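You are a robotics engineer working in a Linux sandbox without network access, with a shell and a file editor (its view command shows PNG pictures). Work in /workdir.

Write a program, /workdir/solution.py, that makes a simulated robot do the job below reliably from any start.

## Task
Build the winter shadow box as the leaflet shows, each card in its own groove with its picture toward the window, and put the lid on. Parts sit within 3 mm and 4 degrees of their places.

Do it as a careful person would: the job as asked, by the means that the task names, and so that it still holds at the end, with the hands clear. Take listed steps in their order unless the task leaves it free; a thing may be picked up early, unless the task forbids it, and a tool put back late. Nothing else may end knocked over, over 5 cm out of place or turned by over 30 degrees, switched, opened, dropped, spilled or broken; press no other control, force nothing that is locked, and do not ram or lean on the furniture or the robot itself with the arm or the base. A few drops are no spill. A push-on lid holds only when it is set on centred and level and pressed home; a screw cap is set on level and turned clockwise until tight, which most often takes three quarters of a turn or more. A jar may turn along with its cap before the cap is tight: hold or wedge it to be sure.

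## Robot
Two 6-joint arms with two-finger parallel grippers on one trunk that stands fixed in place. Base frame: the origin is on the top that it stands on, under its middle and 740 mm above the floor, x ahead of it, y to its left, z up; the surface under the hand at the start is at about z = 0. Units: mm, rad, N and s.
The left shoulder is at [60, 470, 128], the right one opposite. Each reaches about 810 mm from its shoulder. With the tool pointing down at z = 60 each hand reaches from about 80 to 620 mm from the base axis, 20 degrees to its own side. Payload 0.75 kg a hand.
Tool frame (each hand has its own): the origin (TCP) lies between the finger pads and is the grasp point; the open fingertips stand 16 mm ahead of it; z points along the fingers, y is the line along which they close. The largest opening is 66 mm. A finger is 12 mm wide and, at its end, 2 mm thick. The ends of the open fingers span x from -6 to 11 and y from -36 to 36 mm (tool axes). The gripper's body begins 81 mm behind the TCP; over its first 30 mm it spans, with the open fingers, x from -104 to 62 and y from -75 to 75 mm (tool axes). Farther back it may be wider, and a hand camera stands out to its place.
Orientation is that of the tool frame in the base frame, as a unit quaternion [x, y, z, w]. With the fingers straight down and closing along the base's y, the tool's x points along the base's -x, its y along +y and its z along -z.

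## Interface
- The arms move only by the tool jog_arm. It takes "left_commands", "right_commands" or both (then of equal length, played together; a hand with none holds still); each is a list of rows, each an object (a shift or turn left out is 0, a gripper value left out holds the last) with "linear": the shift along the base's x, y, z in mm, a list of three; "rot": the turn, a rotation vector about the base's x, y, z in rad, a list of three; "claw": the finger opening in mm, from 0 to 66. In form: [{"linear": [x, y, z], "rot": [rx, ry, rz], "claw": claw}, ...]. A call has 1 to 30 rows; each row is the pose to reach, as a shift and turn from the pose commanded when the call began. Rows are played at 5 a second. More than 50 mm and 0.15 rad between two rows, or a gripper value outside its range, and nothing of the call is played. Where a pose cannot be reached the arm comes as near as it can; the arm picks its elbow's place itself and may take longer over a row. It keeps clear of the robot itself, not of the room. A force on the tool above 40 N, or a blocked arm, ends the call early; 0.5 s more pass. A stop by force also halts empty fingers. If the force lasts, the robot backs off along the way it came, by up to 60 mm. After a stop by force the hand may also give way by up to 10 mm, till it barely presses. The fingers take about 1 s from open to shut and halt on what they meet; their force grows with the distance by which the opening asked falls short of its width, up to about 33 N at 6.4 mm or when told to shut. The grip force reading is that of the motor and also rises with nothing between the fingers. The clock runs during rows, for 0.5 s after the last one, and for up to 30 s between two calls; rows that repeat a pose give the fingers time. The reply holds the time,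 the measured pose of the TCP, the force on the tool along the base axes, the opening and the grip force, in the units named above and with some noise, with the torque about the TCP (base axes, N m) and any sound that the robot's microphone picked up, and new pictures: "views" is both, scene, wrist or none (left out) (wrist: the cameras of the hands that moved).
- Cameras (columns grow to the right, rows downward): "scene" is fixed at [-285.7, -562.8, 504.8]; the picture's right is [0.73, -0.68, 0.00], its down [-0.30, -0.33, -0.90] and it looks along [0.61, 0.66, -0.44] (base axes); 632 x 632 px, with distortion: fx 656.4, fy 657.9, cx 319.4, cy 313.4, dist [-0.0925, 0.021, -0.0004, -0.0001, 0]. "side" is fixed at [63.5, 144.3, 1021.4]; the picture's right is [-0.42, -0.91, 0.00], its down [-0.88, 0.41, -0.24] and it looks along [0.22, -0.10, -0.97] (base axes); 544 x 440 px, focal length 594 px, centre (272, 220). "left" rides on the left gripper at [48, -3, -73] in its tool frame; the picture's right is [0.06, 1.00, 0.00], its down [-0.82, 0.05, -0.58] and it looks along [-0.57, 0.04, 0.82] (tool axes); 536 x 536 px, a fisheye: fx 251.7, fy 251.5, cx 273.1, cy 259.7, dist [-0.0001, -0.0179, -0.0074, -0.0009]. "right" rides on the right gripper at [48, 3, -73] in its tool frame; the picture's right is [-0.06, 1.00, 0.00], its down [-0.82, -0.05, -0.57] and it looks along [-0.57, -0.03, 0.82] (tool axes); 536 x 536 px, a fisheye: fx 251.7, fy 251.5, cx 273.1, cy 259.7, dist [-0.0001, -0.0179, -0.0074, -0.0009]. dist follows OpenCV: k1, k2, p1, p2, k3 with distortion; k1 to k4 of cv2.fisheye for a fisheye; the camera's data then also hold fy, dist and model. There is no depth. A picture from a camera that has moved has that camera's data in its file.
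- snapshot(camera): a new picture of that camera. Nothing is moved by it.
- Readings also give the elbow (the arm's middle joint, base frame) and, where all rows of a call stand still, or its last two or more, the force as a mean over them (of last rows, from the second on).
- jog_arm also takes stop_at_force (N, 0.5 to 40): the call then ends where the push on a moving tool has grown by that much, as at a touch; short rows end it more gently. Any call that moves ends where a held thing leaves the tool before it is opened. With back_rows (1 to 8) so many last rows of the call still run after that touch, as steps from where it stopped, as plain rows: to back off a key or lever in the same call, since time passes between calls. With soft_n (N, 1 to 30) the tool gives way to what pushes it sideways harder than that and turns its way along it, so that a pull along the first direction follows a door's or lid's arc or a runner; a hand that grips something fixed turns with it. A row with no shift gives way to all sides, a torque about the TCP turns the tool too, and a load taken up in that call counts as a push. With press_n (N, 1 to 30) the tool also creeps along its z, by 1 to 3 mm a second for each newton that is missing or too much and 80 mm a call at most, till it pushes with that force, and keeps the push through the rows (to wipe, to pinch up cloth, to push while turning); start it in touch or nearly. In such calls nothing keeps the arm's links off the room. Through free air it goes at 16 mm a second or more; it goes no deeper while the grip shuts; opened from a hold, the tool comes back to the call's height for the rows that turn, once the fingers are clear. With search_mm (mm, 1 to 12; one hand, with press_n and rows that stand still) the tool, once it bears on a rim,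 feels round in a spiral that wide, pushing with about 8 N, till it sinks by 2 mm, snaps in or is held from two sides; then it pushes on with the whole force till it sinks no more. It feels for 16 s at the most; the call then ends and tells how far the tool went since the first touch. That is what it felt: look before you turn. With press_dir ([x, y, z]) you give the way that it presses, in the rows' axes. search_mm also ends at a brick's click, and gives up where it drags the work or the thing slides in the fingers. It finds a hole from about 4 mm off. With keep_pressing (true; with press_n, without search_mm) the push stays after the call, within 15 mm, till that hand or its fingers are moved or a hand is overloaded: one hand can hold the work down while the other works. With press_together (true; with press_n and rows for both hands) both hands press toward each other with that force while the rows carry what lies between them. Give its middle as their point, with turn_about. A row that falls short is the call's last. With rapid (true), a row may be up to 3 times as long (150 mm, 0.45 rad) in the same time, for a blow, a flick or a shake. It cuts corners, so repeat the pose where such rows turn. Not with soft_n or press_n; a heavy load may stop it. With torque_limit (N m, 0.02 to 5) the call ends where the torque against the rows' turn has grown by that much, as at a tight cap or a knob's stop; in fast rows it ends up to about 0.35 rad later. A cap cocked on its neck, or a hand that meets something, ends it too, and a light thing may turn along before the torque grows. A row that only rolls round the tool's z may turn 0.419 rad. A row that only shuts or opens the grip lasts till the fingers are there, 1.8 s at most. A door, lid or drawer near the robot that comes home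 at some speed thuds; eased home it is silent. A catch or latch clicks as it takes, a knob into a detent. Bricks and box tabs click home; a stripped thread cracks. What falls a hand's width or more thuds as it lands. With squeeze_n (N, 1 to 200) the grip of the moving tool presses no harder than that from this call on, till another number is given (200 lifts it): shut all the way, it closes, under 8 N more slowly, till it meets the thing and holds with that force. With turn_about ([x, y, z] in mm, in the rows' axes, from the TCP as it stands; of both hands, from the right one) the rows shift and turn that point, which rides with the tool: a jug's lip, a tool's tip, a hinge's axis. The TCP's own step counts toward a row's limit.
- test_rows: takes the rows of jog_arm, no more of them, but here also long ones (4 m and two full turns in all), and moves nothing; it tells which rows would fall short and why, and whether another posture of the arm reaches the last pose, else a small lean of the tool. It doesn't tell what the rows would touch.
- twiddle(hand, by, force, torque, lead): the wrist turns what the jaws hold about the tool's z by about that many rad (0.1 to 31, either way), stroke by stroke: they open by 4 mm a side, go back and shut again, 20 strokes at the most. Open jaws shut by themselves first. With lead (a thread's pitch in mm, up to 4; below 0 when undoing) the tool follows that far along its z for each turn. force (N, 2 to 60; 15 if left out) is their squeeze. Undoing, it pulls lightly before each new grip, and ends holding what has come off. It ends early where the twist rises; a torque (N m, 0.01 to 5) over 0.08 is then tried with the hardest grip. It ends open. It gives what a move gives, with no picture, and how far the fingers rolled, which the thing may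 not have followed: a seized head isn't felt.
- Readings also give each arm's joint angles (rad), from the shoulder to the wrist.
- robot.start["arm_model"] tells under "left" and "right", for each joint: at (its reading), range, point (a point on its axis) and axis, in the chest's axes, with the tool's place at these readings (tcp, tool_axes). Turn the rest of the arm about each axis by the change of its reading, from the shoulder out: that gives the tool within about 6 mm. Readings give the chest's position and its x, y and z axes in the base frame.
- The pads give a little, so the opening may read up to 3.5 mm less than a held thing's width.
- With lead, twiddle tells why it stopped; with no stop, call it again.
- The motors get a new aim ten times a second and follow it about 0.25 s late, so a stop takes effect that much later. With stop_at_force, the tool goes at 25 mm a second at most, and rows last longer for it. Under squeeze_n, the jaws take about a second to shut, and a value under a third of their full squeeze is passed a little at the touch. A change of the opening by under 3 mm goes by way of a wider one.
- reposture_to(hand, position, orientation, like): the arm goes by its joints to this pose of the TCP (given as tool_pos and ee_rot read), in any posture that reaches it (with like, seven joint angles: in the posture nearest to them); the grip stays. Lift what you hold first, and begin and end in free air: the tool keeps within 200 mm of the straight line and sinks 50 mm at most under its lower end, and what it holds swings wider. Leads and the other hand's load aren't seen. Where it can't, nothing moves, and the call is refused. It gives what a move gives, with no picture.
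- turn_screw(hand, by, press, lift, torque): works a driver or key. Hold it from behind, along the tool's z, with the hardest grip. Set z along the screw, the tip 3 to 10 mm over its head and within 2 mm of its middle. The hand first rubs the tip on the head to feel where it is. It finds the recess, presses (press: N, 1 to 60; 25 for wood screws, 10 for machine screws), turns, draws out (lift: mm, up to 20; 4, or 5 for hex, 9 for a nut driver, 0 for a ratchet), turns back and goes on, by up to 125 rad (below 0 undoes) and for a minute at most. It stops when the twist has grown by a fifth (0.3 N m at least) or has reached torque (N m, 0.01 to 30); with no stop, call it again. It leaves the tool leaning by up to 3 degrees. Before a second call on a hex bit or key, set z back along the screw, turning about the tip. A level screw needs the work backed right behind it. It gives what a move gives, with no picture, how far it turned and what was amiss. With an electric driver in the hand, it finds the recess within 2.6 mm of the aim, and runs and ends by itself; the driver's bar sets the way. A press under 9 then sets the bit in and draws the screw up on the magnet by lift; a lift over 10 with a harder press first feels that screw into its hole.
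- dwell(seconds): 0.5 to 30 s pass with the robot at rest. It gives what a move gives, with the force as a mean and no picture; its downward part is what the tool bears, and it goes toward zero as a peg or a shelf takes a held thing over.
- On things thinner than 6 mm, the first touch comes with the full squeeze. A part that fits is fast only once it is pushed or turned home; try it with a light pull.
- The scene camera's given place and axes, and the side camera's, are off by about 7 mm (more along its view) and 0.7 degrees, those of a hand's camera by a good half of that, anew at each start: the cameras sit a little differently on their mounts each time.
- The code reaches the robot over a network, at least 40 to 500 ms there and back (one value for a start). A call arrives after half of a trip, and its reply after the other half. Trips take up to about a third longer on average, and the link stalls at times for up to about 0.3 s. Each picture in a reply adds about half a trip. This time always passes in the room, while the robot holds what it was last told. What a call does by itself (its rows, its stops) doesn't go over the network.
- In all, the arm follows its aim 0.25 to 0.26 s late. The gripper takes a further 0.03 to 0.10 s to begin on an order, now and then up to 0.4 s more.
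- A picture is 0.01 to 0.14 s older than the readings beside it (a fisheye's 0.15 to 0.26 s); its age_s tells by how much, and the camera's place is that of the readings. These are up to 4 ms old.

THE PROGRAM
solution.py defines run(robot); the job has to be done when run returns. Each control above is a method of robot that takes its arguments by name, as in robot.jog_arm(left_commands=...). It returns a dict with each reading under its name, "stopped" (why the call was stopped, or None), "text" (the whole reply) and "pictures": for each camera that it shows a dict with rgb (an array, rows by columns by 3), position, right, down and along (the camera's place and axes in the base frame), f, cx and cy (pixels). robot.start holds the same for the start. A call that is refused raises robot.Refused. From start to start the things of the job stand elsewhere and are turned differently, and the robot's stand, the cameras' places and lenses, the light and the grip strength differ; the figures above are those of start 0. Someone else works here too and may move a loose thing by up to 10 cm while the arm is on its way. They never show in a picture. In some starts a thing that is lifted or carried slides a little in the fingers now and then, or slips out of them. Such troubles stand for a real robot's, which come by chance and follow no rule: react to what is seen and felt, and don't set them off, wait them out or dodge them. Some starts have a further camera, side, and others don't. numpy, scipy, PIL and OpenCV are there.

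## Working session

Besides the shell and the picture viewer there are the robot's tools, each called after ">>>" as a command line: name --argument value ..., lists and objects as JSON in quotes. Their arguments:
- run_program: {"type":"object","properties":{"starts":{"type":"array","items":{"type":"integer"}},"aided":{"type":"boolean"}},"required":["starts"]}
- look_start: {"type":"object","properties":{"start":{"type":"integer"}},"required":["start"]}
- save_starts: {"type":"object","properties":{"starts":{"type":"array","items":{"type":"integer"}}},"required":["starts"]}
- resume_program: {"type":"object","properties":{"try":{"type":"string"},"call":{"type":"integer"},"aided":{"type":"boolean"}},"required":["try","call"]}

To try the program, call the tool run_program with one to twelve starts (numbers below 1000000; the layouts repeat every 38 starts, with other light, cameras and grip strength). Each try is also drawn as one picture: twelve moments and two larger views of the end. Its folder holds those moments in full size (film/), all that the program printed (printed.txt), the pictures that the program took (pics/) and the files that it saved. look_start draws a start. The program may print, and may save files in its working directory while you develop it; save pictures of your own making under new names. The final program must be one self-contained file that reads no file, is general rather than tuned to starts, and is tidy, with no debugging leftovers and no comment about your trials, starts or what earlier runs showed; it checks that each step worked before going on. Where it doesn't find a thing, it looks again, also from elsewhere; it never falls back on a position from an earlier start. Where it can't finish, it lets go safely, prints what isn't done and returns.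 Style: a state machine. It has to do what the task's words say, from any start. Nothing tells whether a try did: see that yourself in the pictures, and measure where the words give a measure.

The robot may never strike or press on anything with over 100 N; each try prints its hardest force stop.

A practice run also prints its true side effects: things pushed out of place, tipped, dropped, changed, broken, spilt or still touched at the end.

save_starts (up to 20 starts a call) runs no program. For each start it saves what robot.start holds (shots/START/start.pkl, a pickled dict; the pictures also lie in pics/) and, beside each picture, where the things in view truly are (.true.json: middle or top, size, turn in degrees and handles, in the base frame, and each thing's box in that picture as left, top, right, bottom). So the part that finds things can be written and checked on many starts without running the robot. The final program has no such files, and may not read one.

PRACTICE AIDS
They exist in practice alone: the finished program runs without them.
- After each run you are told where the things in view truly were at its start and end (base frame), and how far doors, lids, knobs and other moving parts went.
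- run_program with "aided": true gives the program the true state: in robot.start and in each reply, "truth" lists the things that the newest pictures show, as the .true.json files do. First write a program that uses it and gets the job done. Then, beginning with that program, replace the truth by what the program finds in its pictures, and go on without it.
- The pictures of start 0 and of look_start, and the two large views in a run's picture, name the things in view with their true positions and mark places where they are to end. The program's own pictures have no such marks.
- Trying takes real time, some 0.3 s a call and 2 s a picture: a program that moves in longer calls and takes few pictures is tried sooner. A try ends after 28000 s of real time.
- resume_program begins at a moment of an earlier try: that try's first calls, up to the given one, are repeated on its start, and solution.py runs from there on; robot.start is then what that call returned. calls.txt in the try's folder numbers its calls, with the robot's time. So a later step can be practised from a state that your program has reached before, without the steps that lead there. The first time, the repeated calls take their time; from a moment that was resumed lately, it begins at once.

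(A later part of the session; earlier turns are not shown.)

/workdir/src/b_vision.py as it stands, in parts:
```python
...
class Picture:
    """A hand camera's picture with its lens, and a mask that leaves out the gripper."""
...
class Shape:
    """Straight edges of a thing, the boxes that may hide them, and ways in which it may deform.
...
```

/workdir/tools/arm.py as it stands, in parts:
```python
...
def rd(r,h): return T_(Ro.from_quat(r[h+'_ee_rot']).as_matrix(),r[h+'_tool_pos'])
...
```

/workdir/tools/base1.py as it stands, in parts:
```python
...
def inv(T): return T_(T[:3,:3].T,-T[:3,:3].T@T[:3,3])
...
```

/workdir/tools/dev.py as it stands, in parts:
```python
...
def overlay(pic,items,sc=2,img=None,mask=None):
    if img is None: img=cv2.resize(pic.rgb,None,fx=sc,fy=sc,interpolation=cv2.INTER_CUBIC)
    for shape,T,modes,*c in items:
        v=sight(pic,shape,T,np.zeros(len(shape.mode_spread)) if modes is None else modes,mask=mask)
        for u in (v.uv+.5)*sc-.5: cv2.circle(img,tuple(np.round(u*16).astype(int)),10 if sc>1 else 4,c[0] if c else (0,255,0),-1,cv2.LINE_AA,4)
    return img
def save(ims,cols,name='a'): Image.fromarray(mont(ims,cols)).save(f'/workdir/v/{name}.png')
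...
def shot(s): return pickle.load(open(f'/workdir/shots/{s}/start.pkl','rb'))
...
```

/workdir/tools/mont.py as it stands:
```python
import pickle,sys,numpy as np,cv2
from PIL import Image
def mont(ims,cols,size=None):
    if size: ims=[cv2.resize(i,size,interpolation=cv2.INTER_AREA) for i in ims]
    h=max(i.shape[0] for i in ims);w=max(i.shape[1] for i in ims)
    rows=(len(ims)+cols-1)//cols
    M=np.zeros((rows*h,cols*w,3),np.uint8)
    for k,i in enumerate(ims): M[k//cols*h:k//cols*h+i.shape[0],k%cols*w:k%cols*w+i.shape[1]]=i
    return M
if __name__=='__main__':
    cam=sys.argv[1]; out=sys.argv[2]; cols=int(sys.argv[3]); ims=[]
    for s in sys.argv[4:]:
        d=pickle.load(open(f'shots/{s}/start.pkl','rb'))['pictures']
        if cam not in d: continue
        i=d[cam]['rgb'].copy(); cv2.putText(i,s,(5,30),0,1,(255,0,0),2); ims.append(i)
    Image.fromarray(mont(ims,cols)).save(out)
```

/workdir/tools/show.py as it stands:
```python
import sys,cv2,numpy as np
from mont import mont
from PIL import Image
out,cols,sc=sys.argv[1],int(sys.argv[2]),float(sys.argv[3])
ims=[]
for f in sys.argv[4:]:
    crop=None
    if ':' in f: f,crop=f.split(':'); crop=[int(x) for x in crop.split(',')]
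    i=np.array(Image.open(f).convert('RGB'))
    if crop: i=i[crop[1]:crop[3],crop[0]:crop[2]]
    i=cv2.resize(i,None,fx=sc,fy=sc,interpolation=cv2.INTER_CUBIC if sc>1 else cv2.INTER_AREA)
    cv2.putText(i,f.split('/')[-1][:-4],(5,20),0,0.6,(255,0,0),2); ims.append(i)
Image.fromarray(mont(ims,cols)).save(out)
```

View /workdir/start0/pics/000_scene.png

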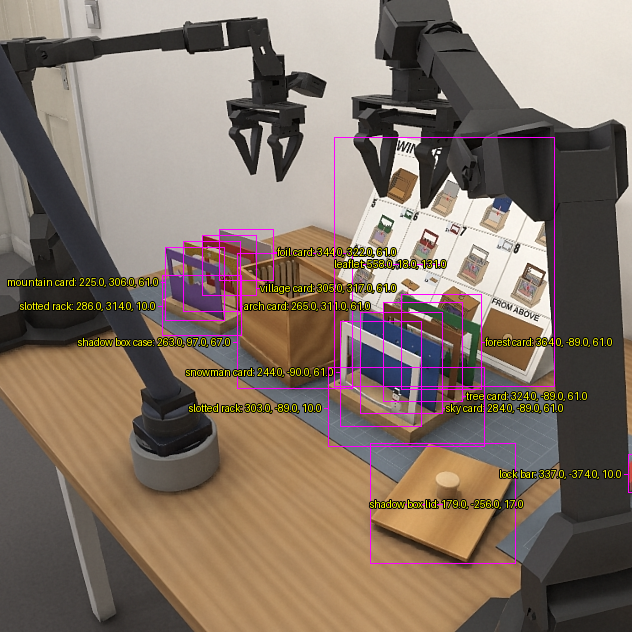

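```bash
cd /workdir; ls runs/004_start2 runs/004_start2/pics | head -100; python3 tools/summ2.py | head -60; cat tools/summ2.py; cat shots/2/pics/000_scene.true.json | head -c 3000
```

```text
runs/004_start2:
calls.txt
film
film.png
log.pkl
pics
printed.txt
solution.py

runs/004_start2/pics:
000_left.json
000_left.png
000_right.json
000_right.png
000_scene.json
000_scene.png
000_side.json
000_side.png
001_right.json
001_right.png
002_left.json
002_left.png
003_left.json
003_left.png
005_left.json
005_left.png
006_left.json
006_left.png
008_left.json
008_left.png
009_left.json
009_left.png
011_left.json
011_left.png
013_left.json
013_left.png
014_left.json
014_left.png
016_left.json
016_left.png
018_left.json
018_left.png
019_left.json
019_left.png
021_left.json
021_left.png
022_right.json
022_right.png
023_right.json
023_right.png
025_right.json
025_right.png
026_right.json
026_right.png
027_right.json
027_right.png
030_right.json
030_right.png
030_scene.json
030_scene.png
031_left.json
031_left.png
031_scene.json
031_scene.png
032_left.json
032_left.png
032_scene.json
032_scene.png
 0 case(263,97,67;82,t0) lid(179,-256,17;16,t0) rack(303,-89,10;-90,t0) rack(286,314,10;-82,t0) leaflet(558,18,131;-92,t0) sno sky tre for mou arc vil foi {-82.0, -90.0}
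 1 case(293,112,67;172,t0) lid(338,-264,17;90,t0) rack(228,-76,10;-96,t0) rack(174,284,10;-80,t0) leaflet(565,126,131;-86,t0) sno sky tre for mou arc vil foi {-96.0, -80.0}
 2 case(254,87,67;-87,t0) lid(350,-259,17;-8,t0) rack(282,-87,10;-90,t0) rack(325,315,10;-120,t0) leaflet(555,26,131;-93,t0) sno sky tre for mou arc vil foi {-120.0, -90.0}
 3 case(399,145,67;21,t0) lid(335,-210,17;-105,t0) rack(291,-26,10;-90,t0) rack(237,346,10;-105,t0) leaflet(626,70,131;-90,t0) sno sky tre for mou arc vil foi {-90.0, -105.0}
 4 case(219,98,67;-93,t0) lid(334,-257,17;166,t0) rack(281,-83,10;-87,t0) rack(296,317,10;-120,t0) leaflet(559,91,131;-89,t0) sno sky tre for mou arc vil foi {-120.0, -87.0}
 5 case(215,97,67;24,t0) lid(81,-142,15;160,t0) rack(282,-78,10;-85,t0) rack(204,315,10;-113,t0) leaflet(556,9,131;-93,t0) sno sky tre for mou arc vil foi {-85.0, -113.0}
 6 case(393,146,67;-95,t0) lid(216,-111,17;13,t2) rack(308,356,10;-81,t0) sno sky tre for mou arc vil foi {-101.0, -81.0}
 7 case(411,141,67;103,t0) lid(293,-194,17;-46,t0) rack(232,299,10;-80,t0) sno sky tre for mou arc vil foi {-112.0, -80.0}
 8 case(211,98,67;106,t0) lid(268,-260,17;-17,t0) rack(231,-94,10;-86,t0) rack(292,305,10;-102,t0) leaflet(556,171,131;-88,t0) sno sky tre for mou arc vil foi {-86.0, -102.0}
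 9 case(199,93,67;-56,t0) lid(123,-255,16;-1,t1) rack(265,-94,10;-89,t0) rack(205,299,10;-74,t0) leaflet(581,84,131;-91,t0) sno sky tre for mou arc vil foi {-74.0, -89.0}
10 case(97,150,66;-37,t1) lid(446,-215,17;11,t0) rack(319,-7,10;-112,t0) rack(303,321,10;-70,t0) leaflet(580,161,131;-89,t0) sno sky tre for mou arc vil foi {-112.0, -70.0}
11 case(248,101,67;-144,t0) lid(266,-257,17;176,t0) rack(263,-81,10;-87,t0) rack(316,312,10;-76,t0) leaflet(560,98,131;-86,t0) sno sky tre for mou arc vil foi {-87.0, -76.0}
12 case(312,143,67;11,t0) lid(250,-201,17;93,t0) rack(219,-22,10;-91,t0) rack(324,341,10;-85,t0) leaflet(553,166,131;-91,t0) sno sky tre for mou arc vil foi {-85.0, -91.0}
13 case(163,87,66;-12,t1) lid(482,-252,16;152,t1) rack(257,-97,10;-82,t0) rack(348,275,10;-130,t0) leaflet(571,86,131;-90,t0) sno sky tre for mou arc vil foi {-130.0, -82.0}
14 case(380,144,67;130,t0) lid(338,-189,17;-179,t0) rack(332,-37,10;-90,t0) rack(236,354,10;-67,t0) leaflet(609,110,131;-93,t0) sno sky tre for mou arc vil foi {-67.0, -90.0}
15 case(174,96,66;-175,t1) lid(330,-262,17;-167,t0) rack(202,-89,10;-77,t0) rack(189,301,10;-89,t0) leaflet(561,120,131;-86,t0) sno sky tre for mou arc vil foi {-77.0, -89.0}
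16 case(219,270,67;-11,t0) lid(280,-127,17;-176,t0) rack(265,450,10;-72,t0) leaflet(526,-510,131;-90,t0) leaflet(519,276,131;-88,t0) sno sky tre for mou arc vil foi {-72.0, -59.0}
17 case(191,138,66;-4,t1) lid(171,-146,17;-18,t0) rack(212,302,10;-82,t0) sno sky tre for mou arc vil foi {-91.0, -82.0}
18 case(359,134,67;100,t0) lid(379,-209,17;12,t0) rack(324,-45,10;-90,t0) rack(317,354,10;-69,t0) leaflet(550,208,131;-91,t0) sno sky tre for mou arc vil foi {-69.0, -90.0}
19 case(159,95,66;138,t1) lid(162,-247,17;-4,t2) sno sky tre for mou arc vil foi {-88.0, -102.0}
20 case(304,115,67;12,t0) lid(394,-258,17;88,t0) rack(216,-73,10;-115,t0) rack(203,307,10;-70,t0) leaflet(565,-17,131;-90,t0) sno sky tre for mou arc vil foi {-70.0, -115.0}
21 case(164,121,66;-171,t1) lid(323,-250,17;-97,t0) rack(260,-65,10;-103,t0) rack(210,312,10;-115,t0) leaflet(558,107,131;-90,t0) sno sky tre for mou arc vil foi {-103.0, -115.0}
22 case(272,93,67;-173,t0) lid(391,-267,17;1,t0) rack(215,-100,10;-85,t0) rack(271,311,10;-56,t0) leaflet(567,60,131;-92,t0) sno sky tre for mou arc vil foi {-56.0, -85.0}
23 case(291,142,67;-72,t0) lid(421,-184,17;-13,t0) rack(237,-39,10;-89,t0) rack(289,365,10;-83,t0) leaflet(567,174,131;-91,t0) sno sky tre for mou arc vil foi {-83.0, -89.0}
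24 case(87,138,65;173,t0) lid(370,-250,17;2,t0) rack(370,-67,10;-72,t0) rack(330,144,10;-60,t0) leaflet(576,95,131;-90,t0) sno sky tre for mou arc vil foi {-72.0, -60.0}
25 case(267,175,66;176,t1) lid(406,-227,17;-179,t0) rack(416,-38,10;-99,t0) rack(324,352,10;-111,t0) leaflet(633,150,131;-90,t0) sno sky tre for mou arc vil foi {-111.0, -99.0}
26 case(346,195,67;19,t0) lid(233,-166,17;-7,t0) rack(243,407,10;-127,t0) sno sky tre for mou arc vil foi {-127.0, -81.0}
27 case(285,89,67;-74,t0) lid(243,-275,17;176,t0) rack(282,-87,10;-90,t0) rack(276,313,10;-97,t0) leaflet(581,41,131;-90,t0) sno sky tre for mou arc vil foi {-90.0, -97.0}
28 case(238,172,67;-10,t0) lid(292,-204,17;-73,t0) rack(259,370,10;-112,t0) leaflet(576,-610,131;-90,t0) sno sky tre for mou arc vil foi {-112.0, -78.0}
29 case(190,136,66;-155,t1) lid(333,-218,17;-3,t0) rack(284,-65,10;-97,t0) rack(413,217,10;-108,t0) leaflet(625,151,131;-91,t0) sno sky tre for mou arc vil foi {-108.0, -97.0}
30 case(242,79,67;-88,t0) lid(229,-255,17;11,t0) rack(270,-95,10;-88,t0) rack(318,299,10;-83,t0) leaflet(555,96,131;-93,t0) sno sky tre for mou arc vil foi {-88.0, -83.0}
31 case(308,98,67;-56,t0) lid(93,-161,15;-8,t0) rack(282,-87,10;-90,t0) rack(307,323,10;-61,t0) leaflet(561,-7,131;-87,t0) sno sky tre for mou arc vil foi {-61.0, -90.0}
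32 case(332,91,67;-171,t0) lid(175,-270,17;9,t0) rack(268,-90,10;-89,t0) rack(348,302,10;-118,t0) leaflet(567,75,131;-89,t0) sno sky tre for mou arc vil foi {-118.0, -89.0}
33 case(237,91,67;-82,t0) lid(310,-257,17;176,t0) sno sky tre for mou arc vil foi {-95.0, -114.0}
34 case(232,98,67;-59,t0) lid(79,-214,15;97,t0) rack(268,-85,10;-93,t0) rack(275,315,10;-121,t0) leaflet(560,129,131;-88,t0) sno sky tre for mou arc vil foi {-93.0, -121.0}
35 case(363,188,67;3,t0) lid(200,-153,17;17,t1) rack(287,396,10;-89,t0) sno sky tre for mou arc vil foi {-98.0, -89.0}
36 case(258,79,66;-179,t1) lid(226,-267,17;10,t0) rack(390,-82,10;-74,t0) rack(227,288,10;-81,t0) leaflet(629,81,131;-89,t0) sno sky tre for mou arc vil foi {-74.0, -81.0}
37 case(267,96,67;-106,t0) lid(438,-249,17;-7,t0) rack(281,-83,10;-93,t0) rack(284,306,10;-57,t0) leaflet(565,119,131;-90,t0) sno sky tre for mou arc vil foi {-93.0, -57.0}
import json,glob,pickle,os
for s in range(38):
    th={}
    for f in glob.glob(f'shots/{s}/pics/*.true.json'):
        for t in json.load(open(f))['things']:
            th[(t['name'],tuple(t['centre']))]=t
    o=f'{s:2d} '
    def g(n): return [t for k,t in sorted(th.items(),key=lambda kv:kv[0][1][1]) if k[0]==n]
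    for n in ['shadow box case','shadow box lid','slotted rack','leaflet']:
        for t in g(n):
            o+=f"{n.split()[-1]}({t['centre'][0]:.0f},{t['centre'][1]:.0f},{t['centre'][2]:.0f};{t['yaw']:.0f},t{t['tilt']}) "
    cs=[t for k,t in th.items() if 'card' in k[0]]
    cs.sort(key=lambda t:(t['name'].split()[0] in('mountain','arch','village','foil'),t['centre'][0]))
    o+=' '.join(t['name'][:3] for t in cs)+' '+str(set(t['yaw'] for t in cs))
    print(o)
{"time_s": 0.0, "things": [{"name": "shadow box case", "centre": [254.0, 87.0, 67.0], "size": [148.0, 106.0, 134.0], "yaw": -87.0, "tilt": 0, "foot_top_z": [0.0, 134.0], "box": [280, 295, 363, 412]}, {"name": "foil card", "centre": [375.0, 285.0, 61.0], "size": [130.0, 2.0, 105.0], "yaw": -120.0, "tilt": 2, "foot_top_z": [8.0, 113.0], "box": [350, 277, 371, 332]}, {"name": "sky card", "centre": [263.0, -87.0, 61.0], "size": [130.0, 2.0, 105.0], "yaw": -90.0, "tilt": 2, "foot_top_z": [8.0, 113.0], "box": [336, 347, 363, 455]}, {"name": "mountain card", "centre": [271.0, 346.0, 61.0], "size": [130.0, 2.0, 105.0], "yaw": -120.0, "tilt": 2, "foot_top_z": [8.0, 113.0], "box": [307, 272, 313, 296]}, {"name": "forest card", "centre": [343.0, -87.0, 61.0], "size": [130.0, 2.0, 105.0], "yaw": -90.0, "tilt": 2, "foot_top_z": [8.0, 113.0], "box": [389, 342, 428, 448]}, {"name": "village card", "centre": [340.0, 306.0, 61.0], "size": [130.0, 2.0, 105.0], "yaw": -120.0, "tilt": 2, "foot_top_z": [8.0, 113.0], "box": [329, 275, 352, 308]}, {"name": "snowman card", "centre": [224.0, -87.0, 61.0], "size": [130.0, 2.0, 105.0], "yaw": -90.0, "tilt": 2, "foot_top_z": [8.0, 113.0], "box": [309, 348, 331, 457]}, {"name": "tree card", "centre": [304.0, -87.0, 61.0], "size": [130.0, 2.0, 105.0], "yaw": -90.0, "tilt": 2, "foot_top_z":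 [8.0, 113.0], "box": [363, 345, 396, 451]}, {"name": "arch card", "centre": [306.0, 326.0, 61.0], "size": [130.0, 2.0, 105.0], "yaw": -120.0, "tilt": 2, "foot_top_z": [8.0, 113.0], "box": [308, 273, 332, 296]}, {"name": "shadow box lid", "centre": [350.0, -259.0, 17.0], "size": [148.0, 106.0, 34.0], "yaw": -8.0, "tilt": 0, "foot_top_z": [0.0, 34.0], "box": [386, 471, 539, 537]}, {"name": "slotted rack", "centre": [282.0, -87.0, 10.0], "size": [146.0, 152.0, 20.0], "yaw": -90.0, "tilt": 0, "foot_top_z": [0.0, 20.0], "box": [297, 400, 434, 476]}, {"name": "slotted rack", "centre": [325.0, 315.0, 10.0], "size": [146.0, 152.0, 20.0], "yaw": -120.0, "tilt": 0, "foot_top_z": [0.0, 20.0], "box": [362, 320, 379, 351]}, {"name": "leaflet", "centre": [555.0, 26.0, 131.0], "size": [420.0, 193.0, 265.0], "yaw": -93.0, "tilt": 0, "foot_top_z": [-2.0, 263.0], "box": [414, 205, 644, 464]}, {"name": "lock bar", "centre": [337.0, -374.0, 10.0], "size": [32.0, 103.0, 20.0], "yaw": -90.0, "tilt": 0, "foot_top_z": [0.0, 20.0], "box": [440, 550, 550, 598]}, {"name": "letter u block", "centre": [222.0, -381.0, 12.0], "size": [26.0, 42.0, 23.0], "yaw": -93.0, "tilt": 0, "foot_top_z": [0.0, 23.0], "box": [352, 573, 404, 616]}, {"name": "letter e block", "centre": [376.0, -442.0, 12.0], "size": [23.0, 42.0, 23.0], "yaw": -87.0, "tilt": 0, "foot_top_z": [0.0, 23.0], "box": [535, 593, 597, 638]}]}
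```

```bash
cd /workdir; P=runs/004_start2/pics; python3 tools/show.py v/a.png 2 1.5 $P/018_left.png $P/019_left.png $P/021_left.png $P/022_right.png; python3 tools/show.py v/b.png 2 1.5 $P/023_right.png $P/025_right.png $P/027_right.png $P/030_right.png
```

```text
(no output)
```

View /workdir/v/a.png

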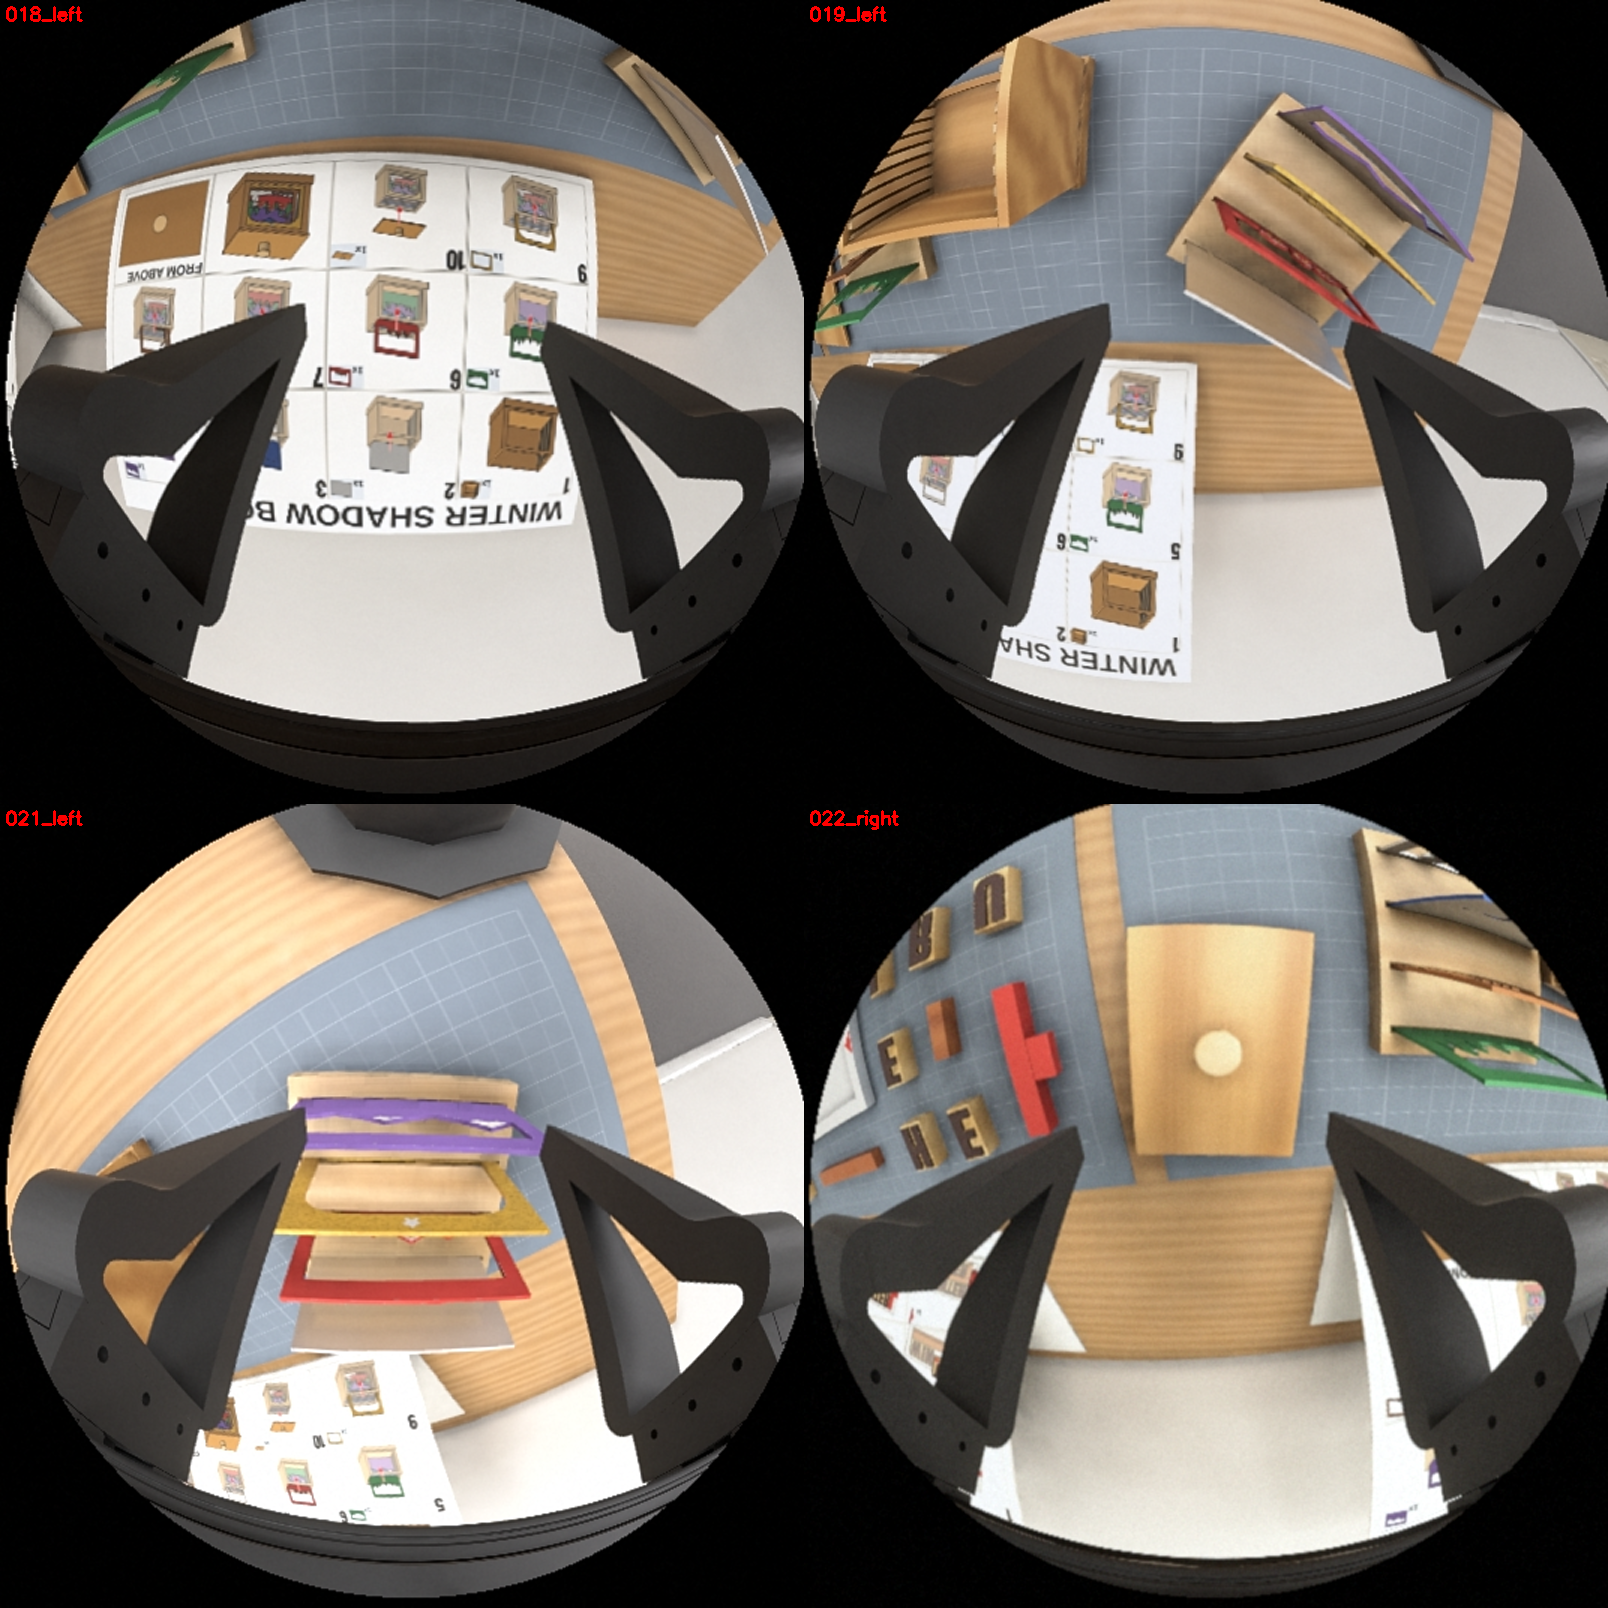

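View /workdir/v/b.png

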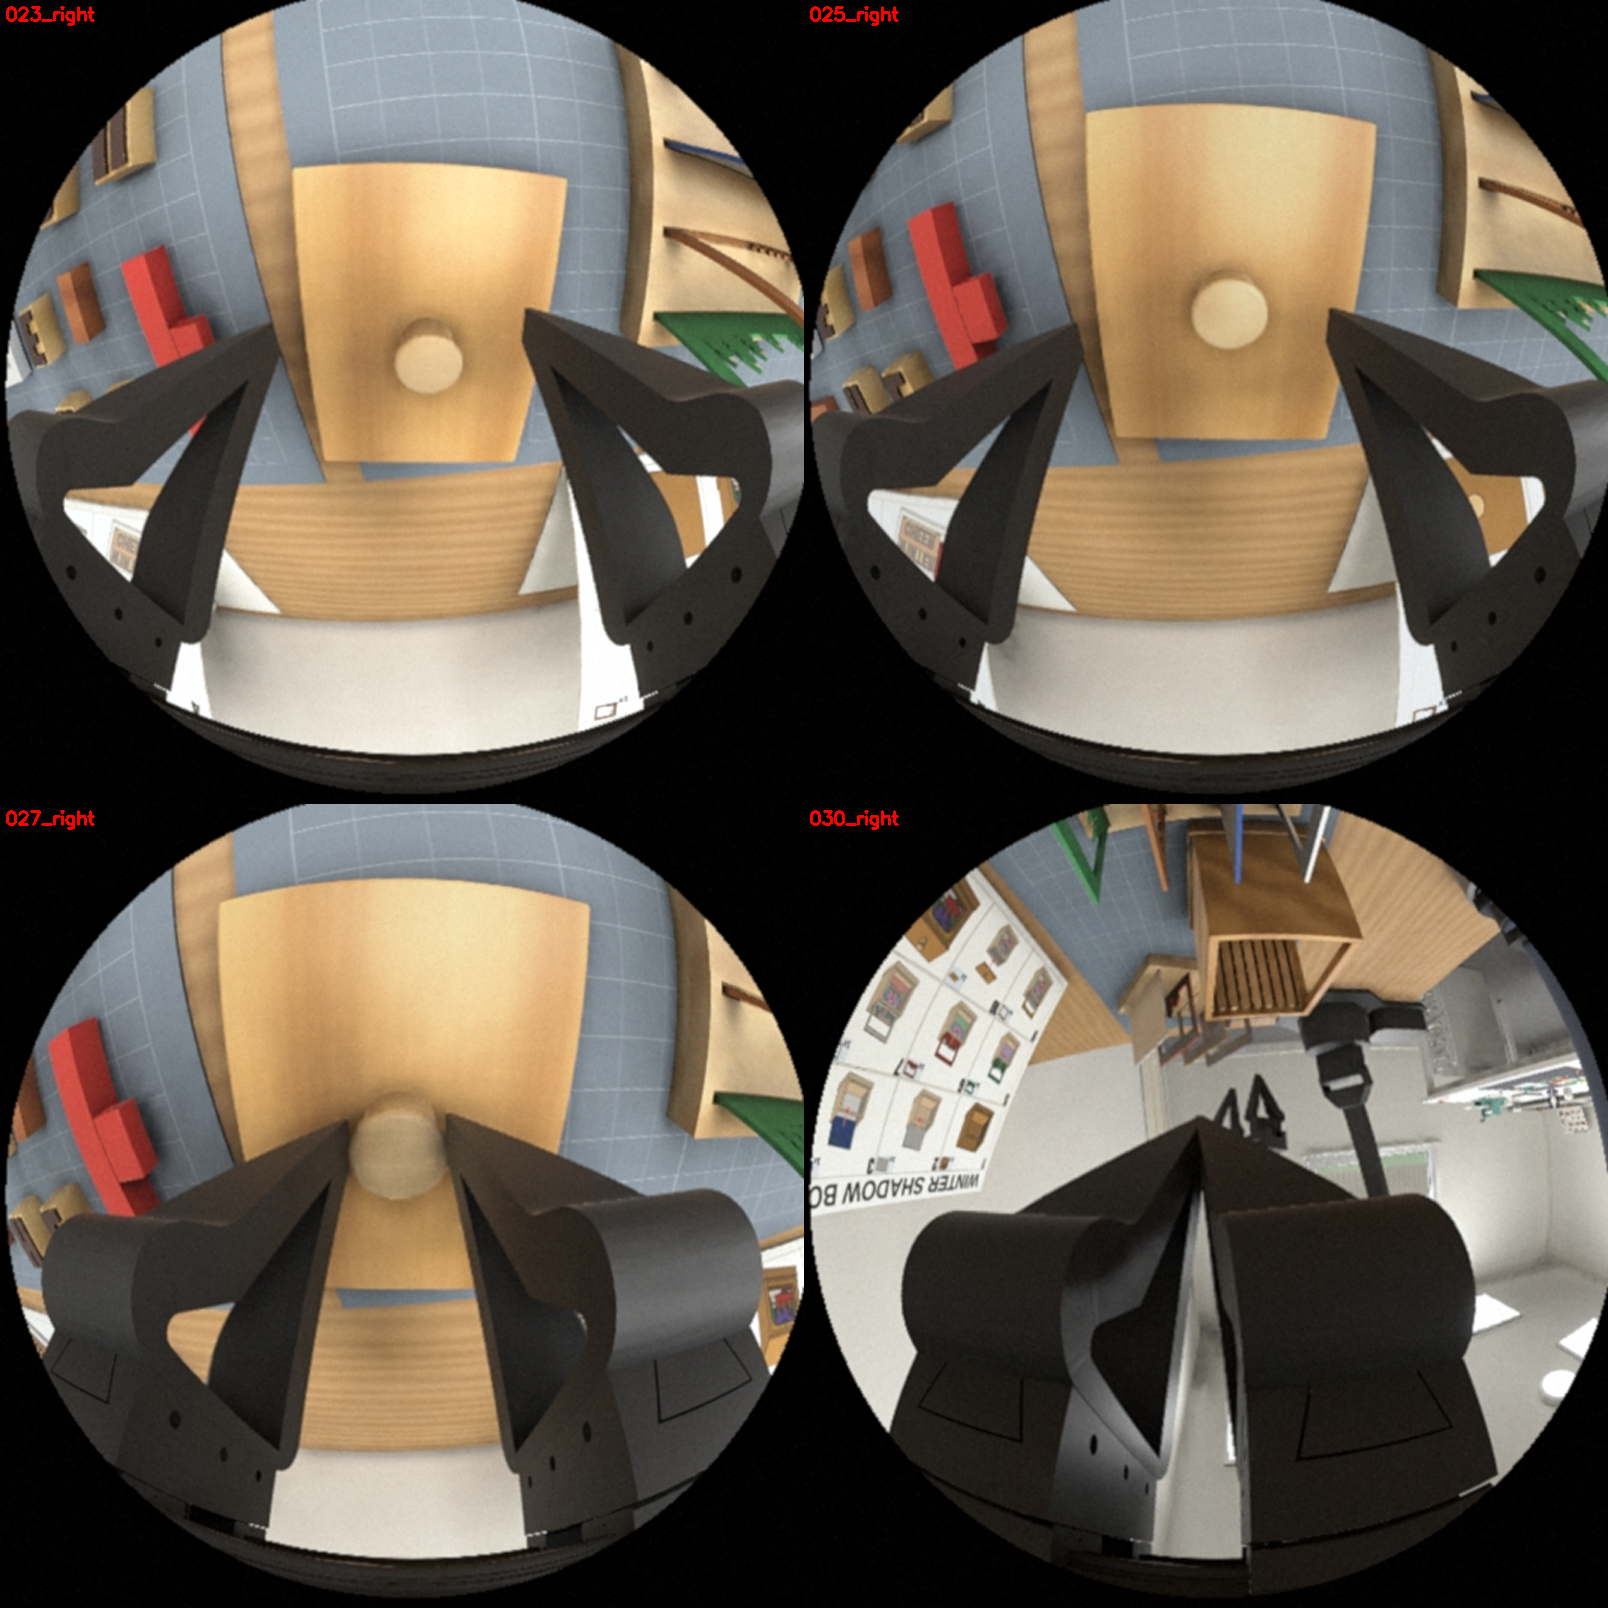

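```bash
cd /workdir; P=runs/004_start2/pics; python3 tools/show.py v/a.png 2 3.5 $P/022_right.png:60,190,280,440 $P/022_right.png:300,190,520,440 $P/027_right.png:160,190,380,460 $P/030_right.png:160,190,380,460; cat $P/027_right.json; cat tools/geo.py; cat runs/004_start2/calls.txt | cut -c1-200 | tail -14
```

```text
{"position": [299.8, -259.4, 117.1], "right": [0.0616, 0.9979, 0.0202], "down": [0.8118, -0.0619, 0.5806], "along": [0.5807, -0.0194, -0.8139], "f": 251.7, "cx": 273.1, "cy": 259.7, "fy": 251.5, "dist": [-0.0001, -0.0179, -0.0074, -0.0009], "model": "fisheye", "age_s": 0.188}from cv import *
from mont import mont
from scipy.optimize import least_squares
from scipy.ndimage import map_coordinates
def prof(img,uv,n,rng,step=0.25):
    s=np.arange(-rng-1,rng+1+1e-6,step)
    xy=(uv[:,None,:]+s[None,:,None]*n[:,None,:]).astype(np.float32)
    v=cv2.remap(img,xy[...,0],xy[...,1],cv2.INTER_CUBIC)
    k=int(0.5/step)
    d=v[:,2*k:]-v[:,:-2*k]; return s[k:-k],d
def findedge(img,uv,n,rng):
    s,d=prof(img,uv,n,rng); m=np.linalg.norm(d,axis=2)
    pk=(m[:,1:-1]>m[:,:-2])&(m[:,1:-1]>=m[:,2:])
    sc=np.where(pk,m[:,1:-1]*np.exp(-.5*(s[1:-1]/rng*1.3)**2),0); j=sc.argmax(1)+1; i=np.arange(len(uv))
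    a,b,c=m[i,j-1],m[i,j],m[i,j+1]; off=.5*(a-c)/(a-2*b+c-1e-9)
    return s[j]+off*(s[1]-s[0]),np.where(sc.max(1)>0,b,0)
def hidden(P,eye,boxes):
    d=eye-P; h=np.zeros(len(P),bool)
    d=np.where(np.abs(d)<1e-9,1e-9,d)
    for lo,hi in boxes:
        t1=(np.array(lo)+.15-P)/d;t2=(np.array(hi)-.15-P)/d
        tn=np.minimum(t1,t2).max(1);tf=np.maximum(t1,t2).min(1)
        h|=(tn<tf)&(tf>0)&(tn<1)
    return h
def samples(segs,ns):
    P=np.concatenate([np.array(a)+np.outer((np.arange(n)+.5)/n,np.subtract(b,a)) for (a,b),n in zip(segs,ns)])
    D=np.concatenate([np.tile(np.subtract(b,a)/np.linalg.norm(np.subtract(b,a)),(n,1)) for (a,b),n in zip(segs,ns)])
    return P,D
def bundle(views,model,par,free,rngs=(3,2,1.5,1.2),spacing=2.5,minstr=5,fingers=True):
    """views: list of [pic,T]"""
    imgs=[cv2.GaussianBlur(v[0]['rgb'].astype(np.float32),(0,0),0.6) for v in views]
    masks=[]
    for v in views:
        g=v[0]['rgb'].astype(int); dark=((g.max(2)<75)&(g.max(2)-g.min(2)<14)).astype(np.uint8)
        dark=cv2.morphologyEx(dark,cv2.MORPH_OPEN,np.ones((7,7),np.uint8)); masks.append(cv2.dilate(dark,np.ones((9,9),np.uint8))*fingers)
    segs,_=model(par); ns=[max(1,int(np.linalg.norm(np.subtract(b,a))/spacing)) for a,b in segs]
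    for rng in rngs:
        segs,boxes=model(par); P,D=samples(segs,ns); obs=[]
        for (pic,T),img,mk in zip(views,imgs,masks):
            uv=proj(pic,ap(T,P)); t=proj(pic,ap(T,P+.1*D))-uv; tl=np.linalg.norm(t,axis=1); t/=tl[:,None]+1e-12; n=t[:,::-1]*[1,-1]
            H,W=mk.shape
            ok=~hidden(P,inv(T)[:3,3],boxes)&(uv>4).all(1)&(uv[:,0]<W-5)&(uv[:,1]<H-5)&(ap(T,P)[:,2]>0)
            ok[ok]&=mk[uv[ok,1].astype(int),uv[ok,0].astype(int)]==0
            idx=np.nonzero(ok)[0]; s,m=findedge(img,uv[idx],n[idx],rng); k=m>minstr
            idx=idx[k]; obs.append((idx,uv[idx]+s[k,None]*n[idx],n[idx],np.minimum(1,m[k]/15)))
        def res(x):
            p=dict(par); p.update(zip(free,x[:len(free)])); P,_=samples(model(p)[0],ns); out=[]
            for k,((pic,T),(idx,q,n,w)) in enumerate(zip(views,obs)):
                d=x[len(free)+6*k:][:6]*[1,1,1,.01,.01,.01]
                out.append(((proj(pic,ap(T@ex(d),P[idx]))-q)*n).sum(1)*w)
            out.append((x[:len(free)]-[par[f] for f in free])*.05)
            return np.concatenate(out)
        r=least_squares(res,np.r_[[par[f] for f in free],np.zeros(6*len(views))],loss='cauchy',f_scale=rng/4,max_nfev=12)
        par.update(zip(free,r.x[:len(free)]))
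        for k,v in enumerate(views): v[1]=v[1]@ex(r.x[len(free)+6*k:][:6]*[1,1,1,.01,.01,.01])
        print(rng,'med',np.median(np.abs(r.fun)).round(3),len(r.fun),{f:round(par[f],2) for f in free})
def pnp(pic,T,P,uv):
    r=least_squares(lambda d:(proj(pic,ap(T@ex(d),np.array(P,float)))-uv).ravel(),np.zeros(6),x_scale=[1,1,1,.01,.01,.01]); return T@ex(r.x),np.abs(r.fun).max()
def drawvis(pic,T,model,par,sc=3):
    segs,boxes=model(par); ns=[max(1,int(np.linalg.norm(np.subtract(b,a))/1.5)) for a,b in segs]
    P,D=samples(segs,ns); ok=~hidden(P,inv(T)[:3,3],boxes)
    img=cv2.resize(pic['rgb'],None,fx=sc,fy=sc,interpolation=cv2.INTER_CUBIC)
    for u in (proj(pic,ap(T,P[ok]))+.5)*sc-.5:
        if np.abs(u).max()<5000: cv2.circle(img,tuple(np.round(u*16).astype(int)),12,(0,255,0),-1,cv2.LINE_AA,4)
    return img
11 31.8 s jog_arm
12 33.3 s jog_arm
13 35.0 s jog_arm
14 37.1 s jog_arm
15 38.9 s jog_arm
16 40.7 s jog_arm
17 42.1 s jog_arm
18 43.1 s jog_arm
19 44.4 s jog_arm
20 47.0 s jog_arm
21 49.2 s jog_arm
22 53.1 s jog_arm
23 57.0 s jog_arm
24 58.8 s jog_arm
```

View /workdir/v/a.png

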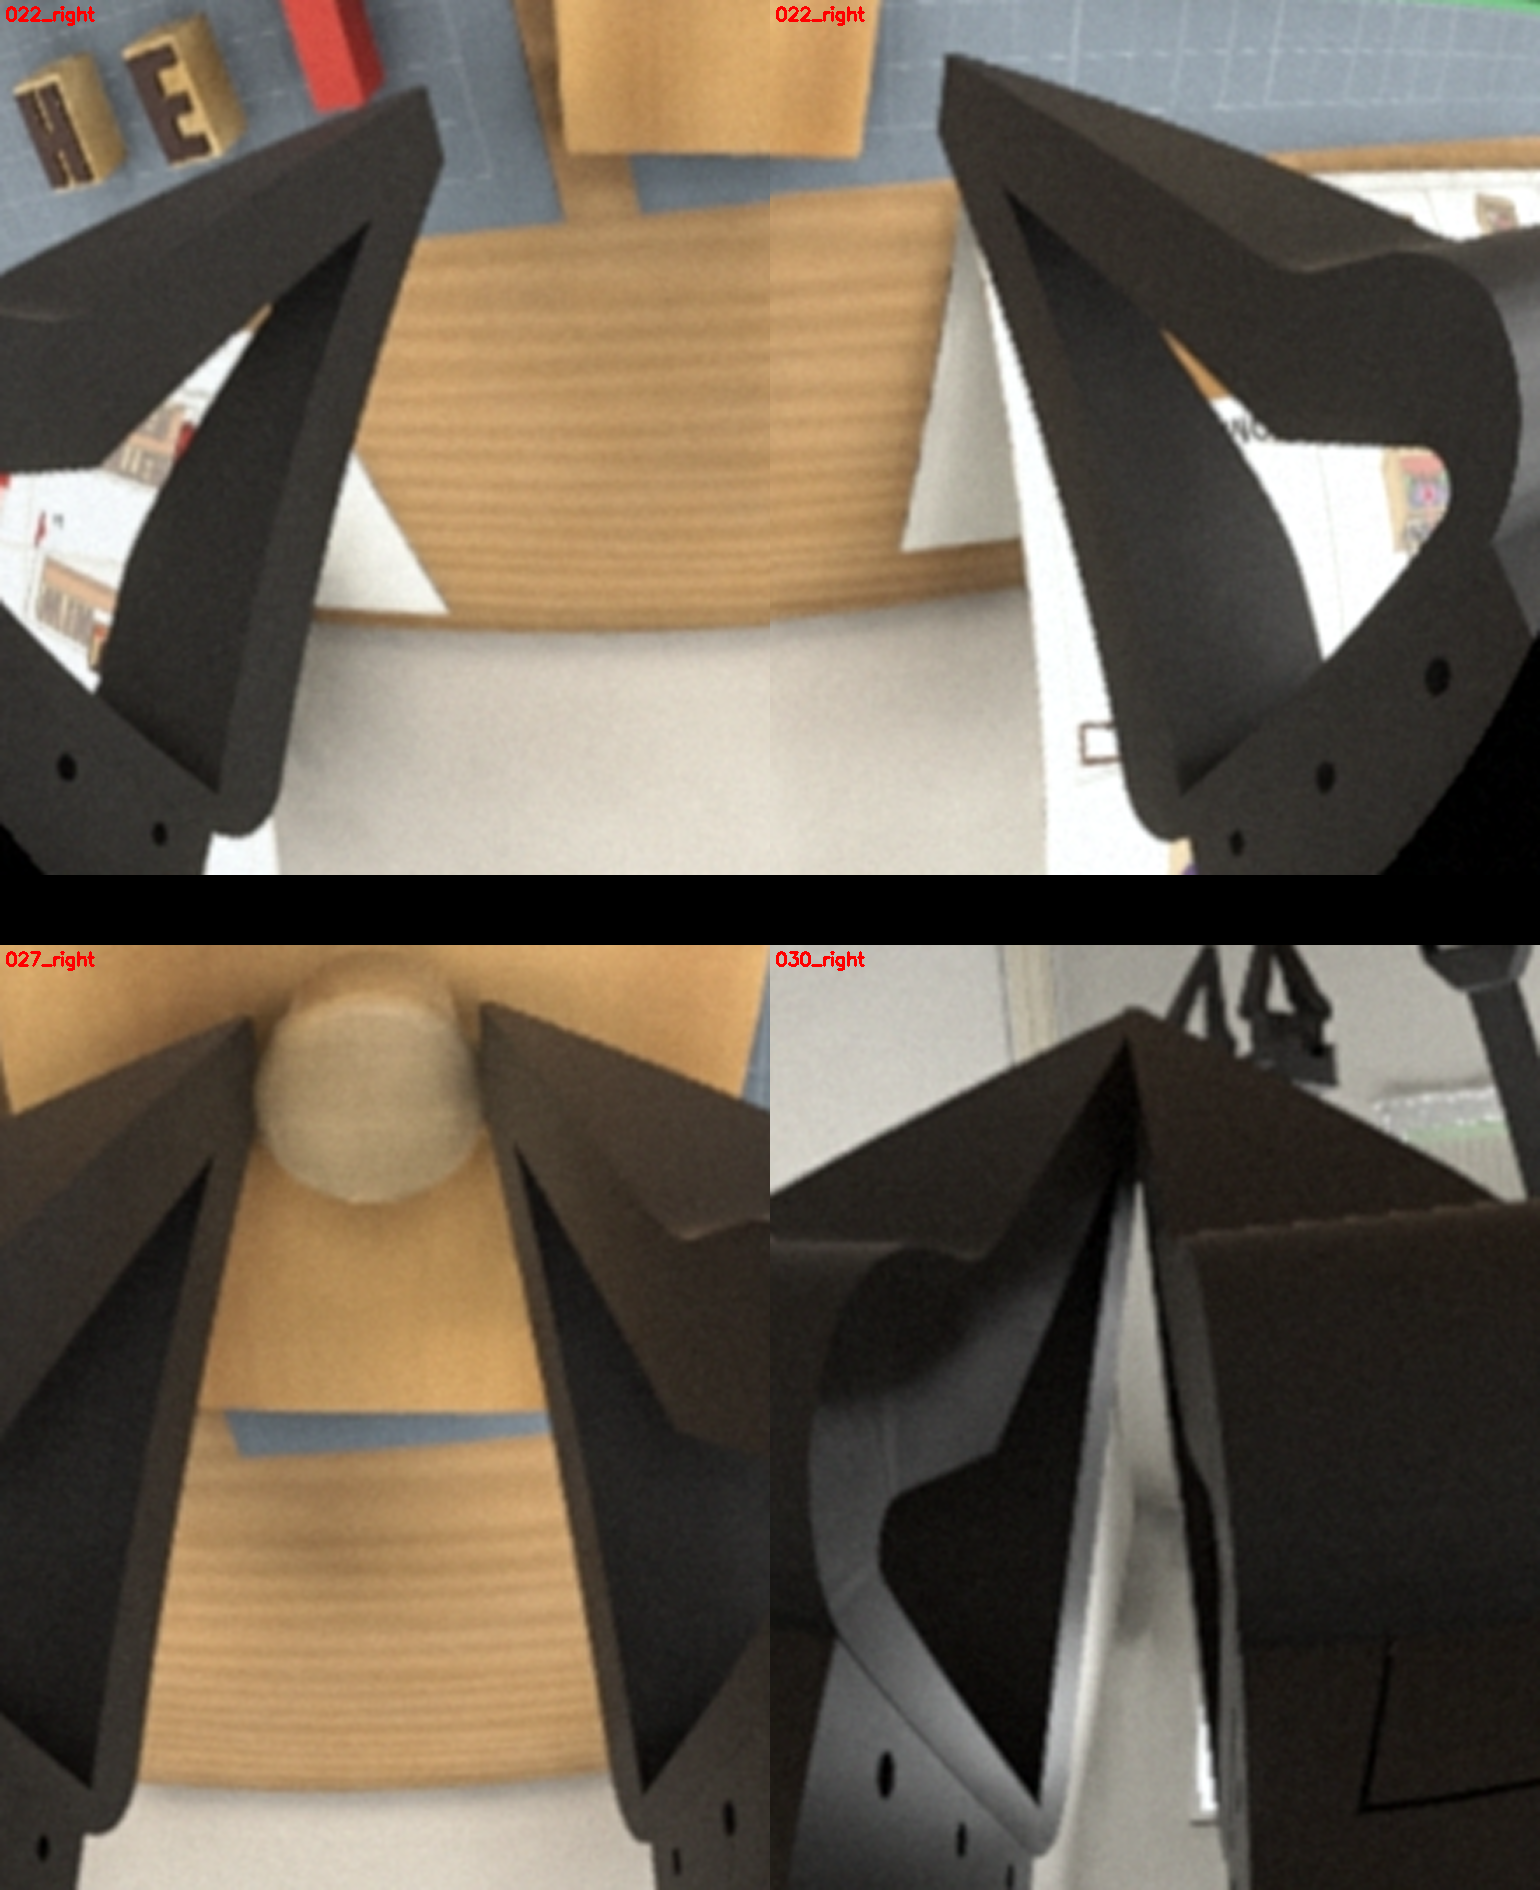

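```bash
cd /workdir; cat > tools/f1.py <<'EOF'
from dev import *
from arm import rd
P=[]
for s in range(38):
    st=shot(s)
    for h in('left','right'):
        pic=Picture(st['pictures'][h]); P.append([pic,inv(pic.read_pose)@rd(st,h),st[h+'_width'],(s,h)])
L=pickle.load(open('/workdir/runs/004_start2/log.pkl','rb'))
extra=[]
for r in L:
    if 'right' in r.get('pictures',{}):
        pic=Picture(r['pictures']['right']); extra.append([pic,inv(pic.read_pose)@rd(r,'right'),r['right_width'],('x','right')])
print([e[2] for e in extra],set(p[2] for p in P))
for p in P[:2]: print(inv(p[1]))
def fingers(w,p):
    E=[]
    for s in(-1,1):
        a=(p['x1'],s*(w/2+p['e1']),16);b=(p['x2'],s*(w/2+p['e2']),16);c=(p['x3'],s*(w/2+p['e3']),-45)
        d=(p['x1'],s*(w/2+p['t0']),16);e=(p['x4'],s*(w/2+p['t1']),-12)
        E+=[Edge(a,b,-s*Y,'tip'),Edge(b,c,-s*Y,'inner'),Edge(d,e,s*Y,'outer')]
    return E
p=dict(x1=6,e1=0,x2=-6,e2=0,x3=-6,e3=3,t0=2,x4=10,t1=25)
ims=[]
for pic,T,w,k in P[:2]+[extra[2],extra[-2]]:
    ims.append(overlay(pic,[(Shape(fingers(w,p),spacing=1.5),T,None)],mask=pic.lit)[300:1000])
save(ims,2)
pickle.dump([(pp[0].rgb,pp[1],pp[2],pp[3]) for pp in P+extra],open('/workdir/v/fing.pkl','wb'))
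EOF
cd tools; python3 f1.py
```

```text
[66.0, 66.0, 66.0, 66.0, 66.0, 66.0, 24.8, 0.0] {65.9, 66.0, 66.1}
[[  0.06  -0.82  -0.57  47.58]
 [  1.     0.05   0.03  -3.71]
 [  0.    -0.58   0.82 -73.25]
 [  0.     0.     0.     1.  ]]
[[ -0.06  -0.82  -0.57  48.09]
 [  1.    -0.05  -0.04   3.02]
 [  0.    -0.58   0.82 -72.93]
 [  0.     0.     0.     1.  ]]
```

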